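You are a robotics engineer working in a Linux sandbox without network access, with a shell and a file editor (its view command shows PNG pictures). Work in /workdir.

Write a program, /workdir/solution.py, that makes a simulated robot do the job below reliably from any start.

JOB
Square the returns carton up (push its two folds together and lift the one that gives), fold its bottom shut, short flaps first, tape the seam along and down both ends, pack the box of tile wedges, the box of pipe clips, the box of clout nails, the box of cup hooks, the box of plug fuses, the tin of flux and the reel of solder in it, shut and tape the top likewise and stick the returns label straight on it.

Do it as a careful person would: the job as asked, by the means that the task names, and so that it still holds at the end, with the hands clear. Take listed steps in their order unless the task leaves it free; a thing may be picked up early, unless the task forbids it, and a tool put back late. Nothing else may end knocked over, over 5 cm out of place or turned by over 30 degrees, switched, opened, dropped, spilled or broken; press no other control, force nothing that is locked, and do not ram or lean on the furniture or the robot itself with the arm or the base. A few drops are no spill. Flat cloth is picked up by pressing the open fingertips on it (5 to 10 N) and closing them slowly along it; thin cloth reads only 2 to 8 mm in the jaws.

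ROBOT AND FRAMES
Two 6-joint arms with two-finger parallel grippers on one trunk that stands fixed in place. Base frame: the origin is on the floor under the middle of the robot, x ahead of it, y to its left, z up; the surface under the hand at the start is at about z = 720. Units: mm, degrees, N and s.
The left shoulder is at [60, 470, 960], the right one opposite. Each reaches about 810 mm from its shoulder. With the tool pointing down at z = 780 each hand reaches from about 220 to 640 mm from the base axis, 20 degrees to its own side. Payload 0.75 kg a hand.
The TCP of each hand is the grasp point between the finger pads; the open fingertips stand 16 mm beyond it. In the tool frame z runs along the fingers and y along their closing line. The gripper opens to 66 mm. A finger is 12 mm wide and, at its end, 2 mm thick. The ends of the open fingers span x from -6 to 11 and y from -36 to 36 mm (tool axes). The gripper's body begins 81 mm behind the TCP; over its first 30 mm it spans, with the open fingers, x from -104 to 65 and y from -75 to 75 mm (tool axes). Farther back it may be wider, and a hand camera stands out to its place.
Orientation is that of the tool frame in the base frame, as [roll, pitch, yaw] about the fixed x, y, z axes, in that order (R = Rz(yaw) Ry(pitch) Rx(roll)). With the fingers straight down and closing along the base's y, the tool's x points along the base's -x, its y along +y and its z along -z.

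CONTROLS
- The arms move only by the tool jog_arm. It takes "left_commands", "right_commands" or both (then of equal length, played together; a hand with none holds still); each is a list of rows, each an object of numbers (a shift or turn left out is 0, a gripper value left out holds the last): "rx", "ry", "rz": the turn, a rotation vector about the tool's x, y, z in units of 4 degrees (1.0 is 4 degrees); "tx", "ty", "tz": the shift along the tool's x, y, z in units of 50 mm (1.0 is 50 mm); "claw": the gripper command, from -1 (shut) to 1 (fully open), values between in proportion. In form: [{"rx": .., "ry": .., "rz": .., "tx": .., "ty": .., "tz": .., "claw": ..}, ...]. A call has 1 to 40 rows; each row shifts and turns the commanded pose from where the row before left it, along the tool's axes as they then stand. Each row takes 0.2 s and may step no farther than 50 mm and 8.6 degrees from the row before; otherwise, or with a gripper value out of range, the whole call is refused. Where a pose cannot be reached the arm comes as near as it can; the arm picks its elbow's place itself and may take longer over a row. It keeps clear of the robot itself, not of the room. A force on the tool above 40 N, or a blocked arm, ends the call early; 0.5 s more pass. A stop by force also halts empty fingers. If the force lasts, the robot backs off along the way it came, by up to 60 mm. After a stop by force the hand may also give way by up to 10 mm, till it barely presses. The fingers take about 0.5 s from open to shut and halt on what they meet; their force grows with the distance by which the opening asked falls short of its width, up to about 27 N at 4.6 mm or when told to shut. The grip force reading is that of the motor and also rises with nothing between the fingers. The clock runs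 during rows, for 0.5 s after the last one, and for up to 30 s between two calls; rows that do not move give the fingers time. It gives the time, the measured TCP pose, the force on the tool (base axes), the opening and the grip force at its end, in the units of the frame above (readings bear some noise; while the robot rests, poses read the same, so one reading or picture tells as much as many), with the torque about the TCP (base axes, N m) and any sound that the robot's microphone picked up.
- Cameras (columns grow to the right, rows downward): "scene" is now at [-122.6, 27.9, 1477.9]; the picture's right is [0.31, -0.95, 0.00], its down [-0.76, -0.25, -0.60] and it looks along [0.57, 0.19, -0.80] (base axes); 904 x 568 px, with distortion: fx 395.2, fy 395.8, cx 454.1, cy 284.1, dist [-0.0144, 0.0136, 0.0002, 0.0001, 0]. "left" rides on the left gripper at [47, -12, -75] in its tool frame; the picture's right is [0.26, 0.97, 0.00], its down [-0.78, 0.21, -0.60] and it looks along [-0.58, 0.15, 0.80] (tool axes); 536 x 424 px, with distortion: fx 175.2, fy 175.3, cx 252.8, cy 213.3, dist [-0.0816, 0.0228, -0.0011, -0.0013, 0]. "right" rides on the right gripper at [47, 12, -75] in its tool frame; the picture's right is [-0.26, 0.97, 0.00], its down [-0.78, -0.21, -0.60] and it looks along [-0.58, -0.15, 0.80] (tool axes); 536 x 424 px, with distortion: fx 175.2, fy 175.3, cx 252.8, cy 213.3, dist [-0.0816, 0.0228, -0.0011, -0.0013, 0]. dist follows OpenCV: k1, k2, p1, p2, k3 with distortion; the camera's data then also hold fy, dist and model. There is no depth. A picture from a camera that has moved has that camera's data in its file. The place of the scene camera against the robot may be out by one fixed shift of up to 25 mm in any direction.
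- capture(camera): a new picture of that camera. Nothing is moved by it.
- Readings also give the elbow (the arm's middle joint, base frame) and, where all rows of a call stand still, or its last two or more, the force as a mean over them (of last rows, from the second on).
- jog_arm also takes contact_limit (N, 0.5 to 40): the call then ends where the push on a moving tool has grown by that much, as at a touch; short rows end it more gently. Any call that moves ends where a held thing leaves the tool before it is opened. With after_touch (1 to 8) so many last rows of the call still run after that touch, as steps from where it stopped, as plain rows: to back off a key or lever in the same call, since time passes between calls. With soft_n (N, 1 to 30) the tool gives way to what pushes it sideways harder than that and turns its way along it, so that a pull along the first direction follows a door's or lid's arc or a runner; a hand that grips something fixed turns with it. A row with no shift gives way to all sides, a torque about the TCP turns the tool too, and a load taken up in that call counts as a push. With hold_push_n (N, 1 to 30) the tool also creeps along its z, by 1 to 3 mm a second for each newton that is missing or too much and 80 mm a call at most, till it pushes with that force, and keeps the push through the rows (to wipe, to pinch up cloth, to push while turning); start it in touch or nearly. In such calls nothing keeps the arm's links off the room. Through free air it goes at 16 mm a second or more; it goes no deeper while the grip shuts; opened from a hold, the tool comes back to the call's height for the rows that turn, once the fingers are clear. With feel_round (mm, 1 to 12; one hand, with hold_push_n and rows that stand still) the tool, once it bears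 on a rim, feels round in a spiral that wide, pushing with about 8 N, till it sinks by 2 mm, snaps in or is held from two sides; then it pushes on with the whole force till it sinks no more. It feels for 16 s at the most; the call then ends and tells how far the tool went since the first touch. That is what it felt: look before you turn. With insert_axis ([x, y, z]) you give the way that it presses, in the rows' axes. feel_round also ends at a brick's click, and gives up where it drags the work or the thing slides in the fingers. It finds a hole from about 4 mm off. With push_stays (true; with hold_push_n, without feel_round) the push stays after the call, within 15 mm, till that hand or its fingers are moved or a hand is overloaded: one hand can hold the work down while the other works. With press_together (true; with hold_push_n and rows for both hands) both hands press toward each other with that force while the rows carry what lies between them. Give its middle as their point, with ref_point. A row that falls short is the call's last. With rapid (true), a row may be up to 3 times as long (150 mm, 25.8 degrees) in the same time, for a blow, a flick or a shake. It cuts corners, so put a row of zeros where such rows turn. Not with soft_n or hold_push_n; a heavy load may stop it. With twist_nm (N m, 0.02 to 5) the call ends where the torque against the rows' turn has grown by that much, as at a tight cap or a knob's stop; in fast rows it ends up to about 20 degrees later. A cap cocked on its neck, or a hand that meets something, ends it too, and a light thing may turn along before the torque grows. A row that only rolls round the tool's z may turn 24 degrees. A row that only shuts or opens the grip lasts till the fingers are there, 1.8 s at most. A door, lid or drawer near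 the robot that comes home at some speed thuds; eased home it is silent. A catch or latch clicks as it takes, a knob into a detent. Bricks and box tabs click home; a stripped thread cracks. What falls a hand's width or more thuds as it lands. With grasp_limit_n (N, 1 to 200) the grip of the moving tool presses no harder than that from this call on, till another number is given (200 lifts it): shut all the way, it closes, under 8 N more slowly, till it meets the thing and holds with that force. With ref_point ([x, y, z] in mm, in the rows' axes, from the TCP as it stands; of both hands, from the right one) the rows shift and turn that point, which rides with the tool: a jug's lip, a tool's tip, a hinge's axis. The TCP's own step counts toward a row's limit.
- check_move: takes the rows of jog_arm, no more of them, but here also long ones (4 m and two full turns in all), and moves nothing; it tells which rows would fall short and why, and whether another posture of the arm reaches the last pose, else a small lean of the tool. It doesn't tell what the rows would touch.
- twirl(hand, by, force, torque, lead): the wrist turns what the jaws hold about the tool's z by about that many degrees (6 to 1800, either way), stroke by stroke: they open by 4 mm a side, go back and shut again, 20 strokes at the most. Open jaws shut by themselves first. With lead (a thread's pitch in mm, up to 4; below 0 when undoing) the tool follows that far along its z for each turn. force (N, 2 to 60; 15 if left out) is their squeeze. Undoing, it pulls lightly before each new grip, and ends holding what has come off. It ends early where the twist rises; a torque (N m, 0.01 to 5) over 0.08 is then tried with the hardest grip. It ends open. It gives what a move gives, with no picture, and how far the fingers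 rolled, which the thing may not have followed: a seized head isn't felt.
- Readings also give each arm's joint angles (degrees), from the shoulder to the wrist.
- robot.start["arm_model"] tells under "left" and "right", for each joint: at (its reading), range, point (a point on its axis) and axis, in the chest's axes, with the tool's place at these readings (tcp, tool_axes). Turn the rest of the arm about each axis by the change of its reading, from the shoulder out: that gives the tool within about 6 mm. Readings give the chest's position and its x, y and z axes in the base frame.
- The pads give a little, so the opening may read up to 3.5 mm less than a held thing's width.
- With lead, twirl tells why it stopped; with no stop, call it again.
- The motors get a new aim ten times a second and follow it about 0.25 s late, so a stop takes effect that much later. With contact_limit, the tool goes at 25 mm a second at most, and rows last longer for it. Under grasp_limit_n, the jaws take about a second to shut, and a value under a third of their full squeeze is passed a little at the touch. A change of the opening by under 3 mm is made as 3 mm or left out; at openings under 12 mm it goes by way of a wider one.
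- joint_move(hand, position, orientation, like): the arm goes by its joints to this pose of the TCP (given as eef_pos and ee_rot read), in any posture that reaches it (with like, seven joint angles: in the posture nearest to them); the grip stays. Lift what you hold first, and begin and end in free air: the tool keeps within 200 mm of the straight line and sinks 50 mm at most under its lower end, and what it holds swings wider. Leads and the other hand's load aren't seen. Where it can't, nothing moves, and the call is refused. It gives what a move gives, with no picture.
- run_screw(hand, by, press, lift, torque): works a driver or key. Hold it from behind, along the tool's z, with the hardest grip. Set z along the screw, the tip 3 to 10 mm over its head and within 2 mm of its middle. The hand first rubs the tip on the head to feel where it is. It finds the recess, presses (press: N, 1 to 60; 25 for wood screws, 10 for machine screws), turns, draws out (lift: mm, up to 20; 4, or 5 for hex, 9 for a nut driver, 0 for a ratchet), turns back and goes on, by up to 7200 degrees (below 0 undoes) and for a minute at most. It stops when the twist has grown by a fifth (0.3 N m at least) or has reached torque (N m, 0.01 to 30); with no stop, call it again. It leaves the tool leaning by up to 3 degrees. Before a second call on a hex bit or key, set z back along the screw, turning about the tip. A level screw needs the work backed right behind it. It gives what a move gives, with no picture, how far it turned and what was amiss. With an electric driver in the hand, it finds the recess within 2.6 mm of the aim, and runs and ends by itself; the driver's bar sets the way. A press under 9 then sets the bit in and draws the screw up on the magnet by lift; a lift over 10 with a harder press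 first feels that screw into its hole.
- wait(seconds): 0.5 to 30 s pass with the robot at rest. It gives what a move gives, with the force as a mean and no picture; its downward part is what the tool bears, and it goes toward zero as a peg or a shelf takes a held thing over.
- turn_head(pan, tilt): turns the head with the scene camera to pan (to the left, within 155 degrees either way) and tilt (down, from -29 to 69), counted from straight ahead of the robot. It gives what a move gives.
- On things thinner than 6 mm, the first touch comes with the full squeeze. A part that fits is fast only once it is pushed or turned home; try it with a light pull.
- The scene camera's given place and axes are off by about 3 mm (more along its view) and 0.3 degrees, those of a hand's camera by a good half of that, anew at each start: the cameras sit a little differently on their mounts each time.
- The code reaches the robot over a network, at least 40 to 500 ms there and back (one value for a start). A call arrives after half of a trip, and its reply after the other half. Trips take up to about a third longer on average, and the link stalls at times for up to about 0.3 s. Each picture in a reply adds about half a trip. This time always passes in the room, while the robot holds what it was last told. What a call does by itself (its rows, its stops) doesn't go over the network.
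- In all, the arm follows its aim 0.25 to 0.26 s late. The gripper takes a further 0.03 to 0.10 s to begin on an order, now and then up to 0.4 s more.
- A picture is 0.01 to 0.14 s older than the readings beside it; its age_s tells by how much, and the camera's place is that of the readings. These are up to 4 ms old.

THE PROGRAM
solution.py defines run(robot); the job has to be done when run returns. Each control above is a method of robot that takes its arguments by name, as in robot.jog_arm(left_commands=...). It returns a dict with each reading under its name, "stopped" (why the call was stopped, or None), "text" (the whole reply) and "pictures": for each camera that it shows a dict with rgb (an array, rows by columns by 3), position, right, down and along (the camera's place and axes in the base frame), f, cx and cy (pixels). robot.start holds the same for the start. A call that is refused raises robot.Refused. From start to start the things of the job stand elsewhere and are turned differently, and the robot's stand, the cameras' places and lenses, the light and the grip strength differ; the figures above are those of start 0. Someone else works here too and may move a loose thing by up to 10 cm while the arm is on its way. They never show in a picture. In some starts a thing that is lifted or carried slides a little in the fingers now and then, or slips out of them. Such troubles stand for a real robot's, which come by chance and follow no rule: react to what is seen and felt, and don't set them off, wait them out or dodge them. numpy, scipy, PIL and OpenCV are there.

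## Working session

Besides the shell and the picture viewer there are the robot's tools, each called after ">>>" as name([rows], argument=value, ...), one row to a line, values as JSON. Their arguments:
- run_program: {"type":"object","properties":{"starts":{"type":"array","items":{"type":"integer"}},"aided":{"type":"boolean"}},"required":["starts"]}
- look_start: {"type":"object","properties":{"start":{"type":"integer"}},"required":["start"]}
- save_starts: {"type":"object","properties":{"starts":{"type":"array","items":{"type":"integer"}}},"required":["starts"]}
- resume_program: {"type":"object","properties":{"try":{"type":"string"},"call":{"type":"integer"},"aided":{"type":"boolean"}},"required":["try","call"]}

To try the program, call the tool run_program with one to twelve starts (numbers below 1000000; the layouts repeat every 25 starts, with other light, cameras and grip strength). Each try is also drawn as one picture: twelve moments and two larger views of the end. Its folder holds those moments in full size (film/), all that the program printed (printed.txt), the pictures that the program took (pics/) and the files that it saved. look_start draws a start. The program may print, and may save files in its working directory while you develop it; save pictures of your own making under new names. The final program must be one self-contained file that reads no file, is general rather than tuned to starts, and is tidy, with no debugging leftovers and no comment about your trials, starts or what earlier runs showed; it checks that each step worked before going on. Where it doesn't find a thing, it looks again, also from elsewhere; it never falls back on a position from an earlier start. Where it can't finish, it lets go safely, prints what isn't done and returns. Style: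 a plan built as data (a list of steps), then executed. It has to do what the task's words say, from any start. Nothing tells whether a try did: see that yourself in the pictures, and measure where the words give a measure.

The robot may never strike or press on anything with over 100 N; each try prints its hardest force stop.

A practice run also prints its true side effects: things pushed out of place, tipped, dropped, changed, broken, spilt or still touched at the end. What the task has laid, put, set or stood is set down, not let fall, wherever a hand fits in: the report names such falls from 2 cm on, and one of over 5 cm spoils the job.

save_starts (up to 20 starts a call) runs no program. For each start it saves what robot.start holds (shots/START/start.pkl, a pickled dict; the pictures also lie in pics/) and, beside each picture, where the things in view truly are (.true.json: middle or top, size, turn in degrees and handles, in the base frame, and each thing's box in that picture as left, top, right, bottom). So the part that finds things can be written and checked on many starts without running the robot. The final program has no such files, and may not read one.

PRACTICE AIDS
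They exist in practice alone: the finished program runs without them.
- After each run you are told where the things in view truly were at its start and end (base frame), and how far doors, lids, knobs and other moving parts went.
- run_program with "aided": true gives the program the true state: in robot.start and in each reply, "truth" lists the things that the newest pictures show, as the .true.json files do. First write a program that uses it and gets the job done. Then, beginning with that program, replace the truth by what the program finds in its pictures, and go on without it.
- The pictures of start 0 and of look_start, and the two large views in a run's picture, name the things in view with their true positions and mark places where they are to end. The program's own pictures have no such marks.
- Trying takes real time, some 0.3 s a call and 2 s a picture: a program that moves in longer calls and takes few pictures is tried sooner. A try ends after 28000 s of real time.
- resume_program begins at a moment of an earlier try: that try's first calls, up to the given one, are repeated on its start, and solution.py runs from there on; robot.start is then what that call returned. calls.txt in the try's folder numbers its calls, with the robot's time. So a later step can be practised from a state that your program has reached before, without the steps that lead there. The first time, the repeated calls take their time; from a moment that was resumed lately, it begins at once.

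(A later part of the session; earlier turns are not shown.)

```bash
cd /workdir; ls; wc -l src/*.py
```

```text
old
pics
runs
shots
solution.py
src
start0
w
x
   208 src/a_geom.py
   253 src/b_motion.py
   198 src/c_sight.py
   270 src/d_space.py
    95 src/dev.py
    58 src/e_carton.py
    88 src/f_looks.py
   196 src/g_eyes.py
   268 src/h_bench.py
   340 src/i_wares.py
   277 src/j_tube.py
   263 src/k_flaps.py
   229 src/l_tape.py
   110 src/m_label.py
    96 src/z_plan.py
  2949 total
```

```bash
cd /workdir; cat src/h_bench.py
```

```text
# ---------------------------------------------------------------- the things on the table

class Thing:
    """A thing on the table: its looks, the boxes that it fills, the hand on its side and where to search for it."""

    def __init__(self, name, parts, boxes, side, area, yaws):
        self.name, self.parts, self.boxes, self.side, self.area, self.yaws = name, parts, boxes, side, area, yaws
        self.middle = np.concatenate([part.points for part in parts]).mean(0)
        self.pose, self.near, self.setting = None, None, parts

    def lose(self):
        """Forgets the pose, but not the whereabouts."""
        if self.pose:
            self.pose, self.near = None, self.pose.p

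    def blocks(self, pose=None):
        return [block(pose or self.pose, low, high) for low, high in self.boxes]


class Ware(Thing):
    """One of the things to pack. Its pose lies under its middle, with x along its length.

    Its reach is how far from the shoulder an arm can still lift it."""

    def __init__(self, name, size, looks, paint, reach=750):
        self.size, self.round, self.reach = vec(*size), looks is not box_parts, reach
        self.slot, self.shifted = None, False
        half = self.size / 2 * (0.9 if self.round else 1)
        super().__init__(name, looks(size, paint), [((-half[0], -half[1], 0), (half[0], half[1], size[2]))], 'left',
                         ((170, -340), (780, 520)), range(0, 180, 15))
        self.grip, self.opening = max(size[2] - 20, 9), min(size[1] + 16, OPEN)
        self.setting = amid_table(self.parts)


WARES = [('box of tile wedges', (75, 50, 36), box_parts, 'yellow'), ('box of pipe clips', (75, 48, 34), box_parts, 'blue'),
         ('box of clout nails', (70, 45, 32), box_parts, 'orange', 635), ('box of cup hooks', (70, 45, 28), box_parts, 'green'),
         ('box of plug fuses', (60, 40, 22), box_parts, 'purple'), ('tin of flux', (52, 52, 34), tin_parts, 'red'),
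         ('reel of solder', (52, 52, 28), reel_parts, 'sooty')]
REST = vec(0, -20, 112, 0, 88, 0)
HAND_CAMERA = vec(47, 0, -75)
ALL_OVER = ((250, 300), (250, 120), (520, 300), (540, 60), (540, -160), (280, -300))
POOR, LEAFLET_LEAN = 0.15, 30


class Bench(Pilot):
    """The robot and what it has seen on its table."""

    def __init__(self, robot):
        super().__init__(robot)
        self.wares = [Ware(*row) for row in WARES]
        self.gun = Thing('tape gun', GUN_PARTS, [((-60, -12, 0), (80, 12, 45)), ((76, -30, 0), (188, 80, 56)),
                                                 ((180, -48, 0), (249, 10, 56))],
                         'right', ((140, -700), (640, -160)), range(-48, 49, 6))
        self.label = Thing('returns label', LABEL_PARTS, [((-57, -60, 0), (84, 60, LABEL_LIFT + 1))],
                           'right', ((400, -620), (820, -60)), range(-54, 55, 6))
        self.carton = self.reserved = self.gun_home = self.label_grip = None
        self.low, self.high = vec(175, -900), vec(700, 900)
        self.unexplored = [block(WORLD, (175, -900, TABLE), (900, 900, 815)), block(WORLD, (690, -600, TABLE), (900, 600, 1020))]
        self.leaflet = []

    def loose(self, but=None):
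        """The wares that lie on the table."""
        return [ware for ware in self.wares if ware.pose and ware.slot is None and ware is not but]

    def fixtures(self, but=None):
        known = [thing for thing in (self.gun, self.label) if thing.pose and thing is not but]
        return self.unexplored + self.leaflet + [box for thing in known for box in thing.blocks()]

    def things(self, but=None):
        return self.fixtures(but) + [box for ware in self.loose(but) for box in ware.blocks()]

    def obstacles(self, but=None):
        return self.things(but) + ([self.carton.hull()] if self.carton else [])

    def reach_for(self, *paths):
        for path in paths:
            self.approach(path, self.obstacles())

    def rest(self, *sides):
        for side in sides or SIDES:
            self.travel(side, REST, self.obstacles())
            if not self.arms[side].exact and not self.arms[side].load.weight:
                self.pin(side)

    def capture(self, camera):
        return View(self, camera, self.call('capture', camera=camera)['pictures'][camera])

    def look(self):
        """A picture of the table with the arms out of the way."""
        self.rest()
        return self.capture('scene')

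    def peek(self, side, point, toward=None):
        """A picture of a point from a hand camera near it, if need be from a given side of it."""
        poses = []
        for bearing, slope in family(range(0, 360, 30), (35, 55, 80)):
            back = rot_z(bearing) @ rot_y(-slope) @ X
            hidden = screens(self.carton.hull(), point + 230 * back, point + 25 * back)
            if back @ toward > 0.45 if toward is not None else not hidden:
                turns = [frame(-back, x=X + 0.01) @ rot_z(roll) @ rot_y(45) for roll in range(0, 360, 30)]
                poses += [Pose(point + 230 * back - R @ HAND_CAMERA, R) for R in turns]
        self.reach_for(self.plan(side, [Station(stack(poses), OPEN, NO_PUSH, self.obstacles() + [TOP])], want=30))
        return self.capture(side)

    def look_at(self, *spots):
        """Pictures of spots on the table, each from the nearer hand that can get there."""
        views = []
        for x, y in spots:
            for side in SIDES if y > 0 else SIDES[::-1]:
                with suppress(OutOfReach):
                    views.append(self.peek(side, vec(x, y, TABLE + 20)))
                    self.rest(side)
                    break
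        return views

    def sight(self, thing, views, pose=None, slack=6, size=110):
        """How a thing suits the best of some pictures, near a pose or else near where it was last seen."""
        pose, views = pose or thing.pose, [view.behind(self.carton.hull()) for view in views]
        return fit(lambda: thing.parts, best_views(views, pose @ thing.middle, 4), pose, slack=slack, size=size, leash=30)

    def find(self, thing, views):
        """Searches some pictures for a thing, round its whereabouts if they are known. Tells whether it showed."""
        thing.lose()
        area = thing.area if thing.near is None else (thing.near[:2] - 135, thing.near[:2] + 135)
        views, taken, fits = [view.behind(self.carton.hull()) for view in views], self.obstacles()[len(self.unexplored):], []
        for pose in search(thing.parts, views, *area, thing.yaws, 20):
            if gap_to_blocks(Balls((pose @ thing.middle)[None], np.zeros(1)), taken) > 12:
                alone = self.sight(thing, views, pose, slack=12, size=70)
                patches, _ = patches_for(thing.setting, best_views(views, alone.pose.p, 9), alone.pose, 0, 70)
                amid = verdict(patches, thing.setting, alone.pose)
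                if amid.merit > 0.55 and all(f.seen > 0.45 and f.quality > POOR for f in (alone, amid)):
                    fits.append(amid)
        if fits:
            thing.pose = self.sight(thing, views, max(fits, key=lambda f: f.merit).pose, slack=4).pose
        return bool(fits)

    def find_again(self, thing, view):
        """Searches a picture for a thing and makes sure of it with a hand's camera. At last it searches the whole table."""
        spot = thing.pose @ thing.middle if self.find(thing, [view]) else thing.near
        if spot is not None and self.find(thing, [view, *self.look_at(spot[:2])]):
            return
        near, thing.near = thing.near, None
        if not self.find(thing, [view, *self.look_at(*ALL_OVER)]):
            thing.near = near
            raise Trouble(f'the {thing.name} is nowhere to be seen')

    def review(self, *things):
        """Looks whether the carton and some things, or else all unpacked wares, are still where they were."""
        view = self.look()
        self.follow_carton(view)
        things = things or [ware for ware in self.wares if ware.slot is None]
        for thing in things:
            seen = thing.pose and self.sight(thing, [view])
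            if seen and seen.seen > 0.6 and seen.quality < POOR:
                thing.lose()
            elif seen and seen.seen > 0.6 and norm(seen.pose.p - thing.pose.p) > 6:
                thing.pose = seen.pose
        for thing in things:
            if not thing.pose:
                self.find_again(thing, view)
        return view

    def confirm(self, thing, view):
        """The pose at which a picture from close by shows a thing. It has to be about the known one."""
        seen = self.sight(thing, [view], size=150)
        if seen.quality < POOR or norm(seen.pose.p - thing.pose.p) > 25:
            self.find(thing, [view])
            raise Trouble(f'the {thing.name} is not where it was')
        return seen.pose

    def sight_carton(self, view, pose=None, shape=()):
        """How the carton suits a picture. Where a shape tells the long flaps' folds, they are fitted too."""
        carton = self.carton
        if isinstance(carton, Tube):
            return fit(tube_parts, [view], pose or carton.pose, (carton.angle,), size=260)
        return fit(lambda *folds: carton_parts(carton.top, {**carton.folds, **dict(zip(LONG, folds))}), [view],
                   pose or carton.pose, shape, size=260)

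    def follow_carton(self, view):
        """Updates the carton from a picture; it may have been shifted."""
        carton = self.carton
        seen = self.sight_carton(view)
        if seen.quality < 0.72 or norm(seen.pose.p - carton.pose.p) > 20:
            tries = [self.sight_carton(view, carton.pose @ slid(*shift, 0)) for shift in family((-60, 60), (-60, 60))]
            seen = max([seen, *tries], key=lambda f: f.weight)
        if seen.quality < 0.6:
            raise Trouble('the carton does not look as it should')
        carton.pose = seen.pose
        if isinstance(carton, Tube):
            carton.angle = max(abs(seen.shape[0]), 2)


# ---------------------------------------------------------------- getting ready

SURVEY = np.array([[25, -10, 145, 70, 45, 15], [-5, -15, 150, 100, 30, -110], [55, 25, 120, 75, -65, -45],
                   [30, -10, 130, 160, 35, 40], [35, 40, 55, 165, -85, 150], [20, 0, 100, 50, 55, 140],
                   [70, 10, 125, -80, 80, 120], [65, 10, 130, -80, 40, 0], [70, 20, 115, -60, 95, -40],
                   [40, 15, 60, -5, 95, 10], [10, 45, 70, 85, 90, -30], [5, -5, 110, -50, 35, -60]], float)


def survey(bench):
    """Calibrates arms and cameras on pictures from many postures, and finds every thing in them."""
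    bench.call('turn_head', pan=-5, tilt=52)
    views = [bench.look()]
    for side in SIDES:
        for q in SURVEY:
            bench.travel(side, q, bench.obstacles())
            views.append(bench.capture(side))
        bench.rest(side)
    matches = find_matches(views)
    if calibrate(bench, views, matches) < 500:
        raise Trouble('the pictures have too little in common')
    for camera in ('scene', *SIDES):
        bench.whites[camera] = table_colour([view for view in views if view.camera == camera])
    views[0] = bench.look()
    bench.carton = Tube(search(tube_parts(2), views[:1], (220, -240), (560, 160), range(-40, 41, 5), 1)[0], 2)
    bench.follow_carton(views[0])
    for thing in (bench.label, bench.gun, *bench.wares):
        if not bench.find(thing, views):
            bench.find_again(thing, views[0])
        if thing is bench.label:
            note_leaflet(bench, triangulated(views, matches))
    level(bench, views)
    take_stock(bench)


def note_leaflet(bench, spots):
    """The leaflet leans at the back, left of the label. Spots on its face tell where."""
    x, _, z = spots[np.all(np.abs(spots - (800, 100, 880)) < (240, 200, 100), axis=1)].T
    if len(x) < 30:
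        raise Trouble('the back of the table does not show')
    foot = np.median(x - (z - TABLE) * math.tan(math.radians(LEAFLET_LEAN)))
    face = Pose(vec(foot - 10, 0, TABLE), rot_y(LEAFLET_LEAN))
    bench.leaflet, bench.high = [block(face, (0, bench.label.pose.p[1] + 90, 0), (200, 600, 330))], vec(foot - 15, 900)


def take_stock(bench):
    """Notes the gun's place, and how far the things show the table to reach."""
    bench.unexplored, bench.gun_home = [], bench.gun.pose
    spread = np.concatenate([corners(box) for box in bench.obstacles()[len(bench.leaflet):]])[:, :2]
    bench.low, bench.high[1] = spread.min(0), spread[:, 1].max()


def level(bench, views):
    """Corrects the heights of arms and cameras, so that the wares are seen to stand on the table."""
    close = [view for view in views if view.camera == 'left']
    lift = np.median([fit(lambda up, parts=ware.parts: [part._replace(points=part.points + up * Z) for part in parts],
                          best_views(close, ware.pose @ ware.middle, 7), ware.pose, (0,), slack=6, size=110).shape[0]
                      for ware in bench.wares])
    for shift in (bench.left.base, bench.right.base, bench.head_shift):
        shift[2] -= np.clip(lift, -8, 8)
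    for view in views:
        view.place()
    for thing in (bench.label, bench.gun, *bench.wares):
        thing.pose = bench.sight(thing, [view for view in views if view.camera != other(thing.side)], slack=4).pose


def check_survey(bench):
    bench.review(bench.label, bench.gun, *bench.wares)


def work_sites(bench):
    """Where the carton stands to have its bottom shut, to be packed and to have its top shut."""
    x = bench.low[0] + 125
    packing = on_table(max(x, 345), np.interp(x, (345, 420), (-25, 20)), np.interp(x, (345, 420), (160, 150)))
    return on_table(max(x, 389), -62, 163), packing, on_table(max(x, 412), -55, 152)
```

```bash
cd /workdir; cat src/i_wares.py; cat src/z_plan.py
```

```text
# ---------------------------------------------------------------- handling the wares

LEANS = range(-10, 46, 5)
PLUMB = frame(-Z, x=X)
FLOOR = 2 * BOARD
RISE = Z + 0.35 * X  # up from the table, and clear of the robot's slab
Grasp = namedtuple('Grasp', 'cost side take give')
Slot = namedtuple('Slot', 'enter x y z')
Held = namedtuple('Held', 'thing tool home width')


def ground(box, margin):
    """Balls that cover the table under a block and a margin round it."""
    ticks = [np.linspace(-half, half, 2 + int(half / 12)) for half in box.half]
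    points = np.unique(np.round((box.pose @ family(*ticks))[:, :2] / 12), axis=0) * 12
    return Balls(np.column_stack([points, np.full(len(points), TABLE + 18)]), np.full(len(points), margin + 6.0))


def room_of(bench, *paths):
    """The room near the table that the arms take on some paths."""
    centres, radii = joined(*(bench.swept(path.side, path.knots) for path in paths))
    low = centres[:, 2] - radii < TABLE + 50
    return Balls(centres[low], radii[low] + 8)


def lies_in(room, ware, pose=None):
    return len(room.radii) > 0 and gap_to_blocks(room, ware.blocks(pose)) < 0


def tips_on(ware, point, R):
    """Tool poses with the fingertips on a point of a ware's axis.

    On a round ware leaning fingers go on beyond it, to meet its rim at the widest; else it would slip out ahead."""
    beyond = ware.round * (ware.size[2] - 5 - ware.grip)
    return tips_at(point + beyond * (Z - R[..., 2] / R[..., 2:, 2]), R)


def outstretch(side, point):
    return norm((point - SHOULDER[side])[:2])


def table_stations(side, ware, pose, blocks):
    """The way down to a ware on the table, for each lean of the hand and each way of turning it.

    For a hand that leans much the way slants too, which spares the shoulder."""
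    ways = family(LEANS, range(0, 360, 15), (0,)) if ware.round else family(LEANS, (0, 180), range(-16, 17, 8))
    R = np.array([pose.R @ rot_z(yaw) @ rot_x(tilt) @ rot_y(lean) @ PLUMB for lean, yaw, tilt in ways])
    grip, cost = pose @ (0, 0, ware.grip) + np.abs(ways[:, 2:]) / 4 * Z, np.abs(ways) @ (0.01, 0, 0.1)
    cost += math.inf if outstretch(side, pose.p) > ware.reach else 0
    rise = Z - np.clip((ways[:, :1] - 20) / 25, 0, 1) * R[:, :, 2] * (X + Y)
    return [Station(tips_on(ware, grip + up * rise, R), ware.opening, NO_PUSH, blocks, (), cost) for up in (90, 45, 20, 0)]


def slot_stations(ware, carton, slot):
    """The way down into a slot of the carton, along it and a little up again."""
    leans, tilts, yaws = family(LEANS, range(-24, 25, 4), range(-20, 21, 10) if ware.round else (-4, 0, 4)).T
    R = np.array([carton.pose.R @ rot_z(yaw) @ rot_x(tilt) @ rot_y(lean) @ PLUMB for lean, tilt, yaw in zip(leans, tilts, yaws)])
    tilts = np.radians(np.abs(tilts))
    grip = (ware.grip * np.cos(tilts) + ware.size[1] / 2 * np.sin(tilts))[:, None] * Z
    way = [(slot.enter, z) for z in (205, 150, 100, slot.z + 30, slot.z + 5)] + [(slot.x, slot.z + up) for up in (4, 0, 28)]
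    return [Station(tips_on(ware, carton.pose @ (x, slot.y, z) + grip, R), ware.size[1] + 6, NO_PUSH, carton.blocks(), (),
                    tilts + np.abs(yaws) / 100) for x, z in way]


def free_slots(bench, ware):
    """Where a ware may go: two rows of two boxes, pushed to the far end, and on them the small box and the round things.

    That leaves the near end free for bending its flap in."""
    number, before = bench.wares.index(ware), [w for w in bench.wares if w.slot]
    rows = [row for row in (1, -1) if number not in (1, 3, 6) or not bench.wares[number - 1].slot
            or bench.wares[number - 1].slot.y * row < 0]
    if number < 4:
        return [Slot(*((-45, -55), (32, 9))[number // 2], 38 * row, FLOOR) for row in rows]
    below = {row: [w.size[2] for w in before[:4] if w.slot.y * row > 0] or [34, 32] for row in rows}
    if number == 4:
        return [Slot(-40, -55, 32 * row, FLOOR + below[row][0]) for row in rows]
    return [Slot(0, 0, 32 * row, FLOOR + below[row][-1] + 2) for row in rows]


class Choices:
    """Stations with their cost for one hand, by the hand's lean."""

    def __init__(self, bench, side, stations):
        self.side, self.stations = side, stations
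        self.rates = bench.rate(side, stations).reshape(len(LEANS), -1)
        self.best = self.rates.min(1)

    def at(self, lean):
        return picked(self.stations, [lean * self.rates.shape[1] + self.rates[lean].argmin()])

    def to(self, give):
        """The best grasp that serves both these stations and others."""
        lean = (self.best + give.best).argmin()
        return Grasp(self.best[lean] + give.best[lean], self.side, self.at(lean), give.at(lean))


class Packing:
    """The ways of putting a ware into the carton from places on the table."""

    def __init__(self, bench, ware, carton):
        self.bench, self.ware, self.blocks = bench, ware, bench.things(ware) + [carton.body(FLAP)]
        self.gives = [(slot, Choices(bench, side, slot_stations(ware, carton, slot)))
                      for side in SIDES for slot in free_slots(bench, ware)]

    def takes(self, pose):
        return {side: Choices(self.bench, side, table_stations(side, self.ware, pose, self.blocks)) for side in SIDES}

    def best(self, pose):
        """The best grasp from a pose, and its slot."""
        takes = self.takes(pose)
        return min(((takes[give.side].to(give), slot) for slot, give in self.gives), key=lambda pair: pair[0].cost)


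def parking_places(bench, ware, side, room):
    """Poses on the known table that are clear of some room and of other things.

    Those come first that are handy and spoil few of the others."""
    spots = family(*(np.arange(a + 28, b - 27, 18) for a, b in zip(bench.low, bench.high)), (TABLE + 18,))
    out = np.linalg.norm(spots[:, :2] - SHOULDER[side][:2], axis=1)
    spots, out = spots[out < 700], out[out < 700]
    poses, costs, outline = [], [], family((-1, 0, 1), (-1, 1), (0,)) * (ware.size / 2 - 10) + (ware.size[2] - 28) * Z
    for turn in (0,) if ware.round else (0, 30, -30, 60, -60, 90):
        R = np.array([rot_z(heading(spot - SHOULDER[side]) + turn) for spot in spots])
        balls = Balls(spots[:, None] + outline @ R.swapaxes(1, 2), np.full(len(outline), 10.0))
        gap = gap_to_blocks(balls, [*bench.obstacles(ware), block(WORLD, (0, -900, 0), (200, 900, 900))])
        inside = (distance.cdist(balls.centres.reshape(-1, 3), room.centres) < room.radii + 18).any(1)
        free = (gap > 11) & ~inside.reshape(len(spots), -1).any(1)
        cost = np.abs(out - 420) / 3 + np.interp(gap, (11, 24, 40), (150, 16, 0)) + abs(turn) / 3 - spots[:, 1] * SIGN[side] / 8
        poses += [Pose(spot - 18 * Z, axes) for spot, axes in zip(spots[free], R[free])]
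        costs += list(cost[free])
    spots = np.reshape([pose.p for pose in poses], (-1, 3))
    spoilt = (distance.cdist(spots, spots) < 85).sum(1) / max(len(poses), 1)
    return [poses[i] for i in np.argsort(costs + 250 * spoilt)]


def park(bench, ware, packing, room):
    """Moves a ware out of some room, to a place from which it can be packed. Tells whether there was a way."""
    blocks, found = bench.obstacles(ware), []
    for side in SIDES:
        take = Choices(bench, side, table_stations(side, ware, ware.pose, blocks))
        if take.best.min() == math.inf:
            continue
        places = parking_places(bench, ware, side, room)
        for pose in places[:20] + places[20::max(1, len(places) // 40)]:
            grasp = take.to(Choices(bench, side, table_stations(side, ware, pose, blocks)))
            cost = grasp.cost < math.inf and grasp.cost + packing.best(pose)[0].cost
            if cost and cost < math.inf:
                found.append((cost + 0.05 * len(found), grasp, pose))
            if len(found) >= 6:
                break
        if found:
            _, grasp, pose = min(found, key=lambda row: row[0])
            convey(bench, ware, grasp, pose)
            ware.shifted = True
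            bench.review()
            return True
    return False


def awkwardness(side, point):
    """How far a spot of the table lies beyond a hand's easy reach, or too close to the robot's slab."""
    return max(outstretch(side, point) - 540, 0) + 2 * max(270 - point[0], 0)


def drag(bench, ware, room):
    """Draws a ware to where it is easier to grip, with the fingertips pressed on it. Tells whether it could."""
    plans, radius, fixed = [], norm(ware.size[:2]) / 2 - 5, bench.fixtures() + [bench.carton.hull()]
    tightest = min(gap_to_blocks(Balls(ware.pose @ [(0, 0, 18)], vec(radius)), fixed), 0)
    for side, bearing, length in itertools.product(SIDES, range(0, 360, 15), range(30, 151, 20)):
        shift = length * rot_z(bearing)[:, 0]
        end = ware.pose.shifted(shift)
        before, after = (awkwardness(side, pose.p) for pose in (ware.pose, end))
        lane = Balls(ware.pose @ (0, 0, 18) + np.linspace(0.2, 1, 9)[:, None] * shift, np.full(9, radius))
        on_top = np.all(end.p[:2] > bench.low + 25) and end.p[1] < bench.high[1] - 25
        if after + 25 < before < 220 and on_top and gap_to_blocks(lane, fixed) > tightest:
            blockers = [w for w in bench.loose(ware) if lies_in(lane, w)]
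            cost = max(after, 40) + length / 5 + 150 * len(blockers) + 40 * lies_in(room, ware, end)
            plans.append((cost, side, shift, lane, blockers))
    for _, side, shift, lane, blockers in sorted(plans, key=lambda row: row[0])[:12]:
        ways = family(range(-30, 31, 15), range(10, 51, 5), (0, 90, 180, 270))
        R = np.array([rot_z(heading(SHOULDER[side] - ware.pose.p) + yaw) @ rot_y(lean) @ PLUMB @ rot_z(roll)
                      for yaw, lean, roll in ways])
        spot, press = ware.pose @ (0, 0, ware.size[2]), 2.5 * unit(shift) - 6 * Z
        way = [(50 * Z, NO_PUSH), (15 * Z, NO_PUSH), (3 * Z, -6 * Z), *((3 * Z + f * shift, press) for f in (0.3, 0.65, 1)),
               (15 * Z + shift, NO_PUSH), (50 * Z + shift, NO_PUSH)]
        blocks, cost = bench.obstacles(ware), ways[:, 1] / 60 + ways[:, 2] % 180 / 300
        try:
            path = bench.plan(side, [Station(tips_at(spot + d, R), SHUT, push, blocks, (), cost) for d, push in way])
        except OutOfReach:
            continue
        if blockers:
            return clear(bench, joined(room, lane), blockers)
        bench.rest(other(side))
        bench.reach_for(path)
        bench.follow(7, **{side: path.knots[1:]})
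        ware.pose, ware.near, ware.shifted = None, ware.pose.p + shift / 2, True
        bench.review()
        return True
    return False


def clear(bench, room, wares):
    """Moves some wares to places outside some room. Tells whether it moved any."""
    upright = isinstance(bench.carton, Carton) and bench.carton.top == UPRIGHT
    site = bench.carton if upright else Carton(work_sites(bench)[1], UPRIGHT)
    room = joined(room, bench.reserved)
    for means in (lambda w: park(bench, w, Packing(bench, w, site), room), lambda w: drag(bench, w, room)):
        if any(means(ware) for ware in sorted(wares, key=lambda w: w.reach)):
            return True
    return False


def make_room(bench, room, also=()):
    """Clears some room of wares, and moves some others once too if it can."""
    for _ in range(16):
        wares = [ware for ware in bench.loose() if lies_in(room, ware) or ware in also and not ware.shifted]
        if not wares:
            return
        if not clear(bench, room, wares):
            break
    if any(lies_in(room, ware) for ware in wares):
        raise Trouble('a ware cannot be moved out of the way')


def with_room(bench, planner):
    """The paths that a planner finds among given blocks. Wares that leave it none are moved first."""
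    try:
        return planner(bench.things())
    except OutOfReach:
        make_room(bench, room_of(bench, *planner(bench.fixtures())))
        return planner(bench.things())


def pick_up(bench, ware, grasp):
    """Lifts a ware off the table. If it proves too heavy so far out, it is let go and its reach is cut down."""
    side, arm, before = grasp.side, bench.arms[grasp.side], ware.pose
    bench.rest(other(side))
    bench.reach_for(bench.plan(side, grasp.take))
    ware.pose = bench.confirm(ware, bench.capture(side))
    if ware.round:
        ware.pose = Pose(ware.pose.p, before.R)
    change = ware.pose @ before.inverse()
    down = bench.plan(side, [s._replace(poses=change @ s.poses, avoid=()) for s in grasp.take], stay=True).knots
    bench.follow(12, **{side: down})
    if arm.pose.p[2] < arm.goal.p[2] + 14:
        bench.grip(**{side: SHUT})
    if not -9 < arm.width - ware.size[1] < 4:
        ware.lose()
        raise Trouble(f'the grip has missed the {ware.name}')
    outline = ware.pose @ (family((-1, 0, 1), (-1, 1), (0, 2)) * (ware.size / 2 - 10) + 10 * Z)
    arm.load = Load(np.column_stack([arm.goal.local(outline), np.full(len(outline), 12)]), 1.5, TIP * Z, TIP * Z, None)
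    arm.held, ware.pose = Held(ware, arm.goal, ware.pose, arm.width), None
    bench.follow(12, **{side: slack(down[-2:0:-1])})
    if arm.pose.p[2] < arm.goal.p[2] - 30:
        bench.follow(12, **{side: slack(down[-1:])})
        ware.near, ware.reach, arm.load, arm.held = before.p, outstretch(side, before.p) - 30, NO_LOAD, None
        raise Trouble(f'the {ware.name} is too heavy to lift from there')
    bench.follow(12, **{side: slack(down[:1])})


def convey(bench, ware, grasp, place):
    """Picks a ware up and sets it down in a Slot or at a pose on the table."""
    side, arm, release = grasp.side, bench.arms[grasp.side], len(grasp.give) - isinstance(place, Slot)
    pick_up(bench, ware, grasp)
    knots = slack(bench.plan(side, grasp.give, load=NO_LOAD).knots)
    bench.travel(side, knots[0].q, bench.obstacles())
    bench.follow(10, **{side: knots[1:release]})
    miss = arm.pose.p - arm.goal.p
    if arm.width < ware.size[1] - 9 or norm(miss) > 16:
        raise Trouble(f'the {ware.name} has not got to its place')
    ware.slot, ware.pose = (place, arm.held.home) if isinstance(place, Slot) else (None, place)
    arm.load, arm.held = NO_LOAD, None
    bench.grip(**{side: ware.size[1] + 8})
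    bench.follow(14, **{side: knots[release:] + knots[2::-1]})


def pack(bench, number):
    ware = bench.wares[number]
    if ware.slot:
        return
    keep_site(bench, 1)
    for _ in range(5):
        packing = Packing(bench, ware, bench.carton)
        grasp, slot = packing.best(ware.pose)
        if grasp.cost < 6:
            break
        if park(bench, ware, packing, bench.reserved) or grasp.cost == math.inf and free_up(bench, ware):
            continue
        break
    if grasp.cost == math.inf:
        raise Trouble(f'no hand can bring the {ware.name} into the carton')
    convey(bench, ware, grasp, slot)


def free_up(bench, ware):
    """Makes a ware easier to take, by moving its neighbours away or else drawing it nearer. Tells whether it could."""
    fixed = bench.fixtures() + [bench.carton.hull()]
    for side in SIDES:
        try:
            path = bench.plan(side, table_stations(side, ware, ware.pose, fixed), beside=[None])
        except OutOfReach:
            continue
        room = room_of(bench, path)
        if clear(bench, room, [w for w in bench.loose(ware) if lies_in(room, w)]):
            return True
    return drag(bench, ware, bench.reserved)


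def check_packed(bench, number):
    """The ware was felt in the jaws down to its slot. It must also have left its place on the table."""
    ware = bench.wares[number]
    view = bench.review()
    seen = bench.sight(ware, [view])
    if seen.seen > 0.6 and seen.quality > 3 * POOR:
        ware.slot = None
        raise Trouble(f'the {ware.name} still lies on the table')


def swivelled(tool, shift, opening, blocks=()):
    """A shifted tool pose that may swivel a little, to keep the wrist off its straight posture."""
    yaws = vec(0, 3, -3, 6, -6)
    return Station(stack([Pose(tool.p + shift, rot_z(yaw) @ tool.R) for yaw in yaws]), opening, NO_PUSH, blocks, (), np.abs(yaws) / 5)


def put_back(bench, side):
    """Sets what a hand holds down where it belongs."""
    arm = bench.arms[side]
    thing, tool, home, width = arm.held
    opening = min(width + 28, OPEN)
    down = [swivelled(tool, up * RISE, SHUT) for up in (80, 55, 30, 15, 0)]
    away = [swivelled(tool, f * (65 * Z - 15 * tool.R[:, 2]), opening) for f in (0.25, 0.5, 0.75, 1)]
    path = bench.plan(side, down + away, load=NO_LOAD)
    bench.reach_for(path)
    bench.tread([path], 1, 5, 6)
    arm.load, arm.held, thing.pose = NO_LOAD, None, home
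    bench.tread([path], 4, 5, 6)
    bench.grip(**{side: opening})
    bench.tread([path], 5, None, 10)


# ---------------------------------------------------------------- the plan

Step = namedtuple('Step', 'words act check tries', defaults=(5,))
PLAN = [
    Step('find the things', survey, check_survey, 3),
    Step('clear the working room', clear_table, check_cleared, 10),
    Step('lay the flat carton where it can open', lay_out, check_laid_out),
    Step('square the carton up', square, check_square),
    Step('stand it bottom up', stand, partial(check_site, number=0)),
    Step('fold the bottom shut', fold_bottom, check_flaps),
    Step('tape the bottom', tape, check_tape, 9),
    Step('turn the carton over', turn_over, partial(check_site, number=1)),
    *(Step(f'pack the {row[0]}', partial(pack, number=i), partial(check_packed, number=i), 8) for i, row in enumerate(WARES)),
    Step('slide the carton clear of the robot', partial(keep_site, number=2), partial(check_site, number=2)),
    Step('fold the top shut', fold_top, check_flaps),
    Step('tape the top', tape, check_tape, 9),
    Step('stick the label on', stick_label, check_label),
    Step('press the label down', press_label, check_label_straight, 2),
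    Step('leave the tape gun in its place', settle_gun, check_gun),
]


def back_out(bench, side):
    """Takes a hand out of touch: the gun straight up, anything else back the way it came."""
    arm = bench.arms[side]
    if arm.held and arm.width < arm.held.width - 8:
        arm.held.thing.near = arm.pose.p
        arm.load, arm.held = NO_LOAD, None
    if not arm.held and arm.load is not LABEL_LOAD and arm.opening == SHUT and arm.width > 1.5:
        bench.grip(**{side: min(arm.width + 16, OPEN)})
    apart = np.array([np.abs(q - arm.aim).sum() for q in arm.trail or [arm.aim]])
    trail = arm.trail[:1 + np.argmax(apart < apart.min() + 3)]
    if arm.load is GUN_LOAD:
        bench.move(10, right=arm.goal.shifted(max(0, 1000 - arm.goal.p[2], 40) * Z))
    elif len(trail) > 1:
        bench.follow(14, **{side: [Knot(q) for q in trail[::-1]]})


def recover(bench):
    """Gets both hands free and empty after something has gone wrong."""
    for side in sorted(SIDES[::-1], key=lambda side: bench.arms[side].held is not None) * 3:
        with suppress(Trouble, bench.robot.Refused):
            back_out(bench, side)
            if bench.arms[side].held:
                put_back(bench, side)
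            bench.rest(side)


def carry_out(bench, step):
    """Does a step and checks it, again if need be. Tells whether it worked."""
    for _ in range(step.tries):
        try:
            step.act(bench)
            step.check(bench)
            return True
        except (Trouble, bench.robot.Refused) as trouble:
            print(f'{step.words}: {trouble}')
            recover(bench)
    return False


def lower(bench, side):
    """Sets what a hand holds down on the nearest free spot of the table."""
    arm = bench.arms[side]
    thing, tool, home, width = arm.held
    for shift in sorted(family(range(-150, 151, 30), range(-150, 151, 30), (0,)), key=norm)[1:]:
        footprint = joined(*(ground(box, 5) for box in thing.blocks(home.shifted(shift))))
        inside = np.all((footprint.centres[:, :2] > bench.low) & (footprint.centres[:, :2] < bench.high))
        if inside and gap_to_blocks(footprint, bench.obstacles()) > 0:
            arm.held = Held(thing, tool.shifted(shift), home.shifted(shift), width)
            with suppress(OutOfReach):
                return put_back(bench, side)


def give_up(bench):
    """Lets go of whatever a hand still has, low over where it came from, and takes the hands clear."""
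    recover(bench)
    with suppress(Trouble, bench.robot.Refused):
        if bench.right.load is LABEL_LOAD:
            return_label(bench)
        for side, arm in bench.arms.items():
            if arm.held:
                lower(bench, side)
    recover(bench)


def run(robot):
    bench = Bench(robot)
    for number, step in enumerate(PLAN):
        if not carry_out(bench, step):
            give_up(bench)
            print('Not done:', '; '.join(later.words for later in PLAN[number:]))
            return
    print('The job is done.')
```

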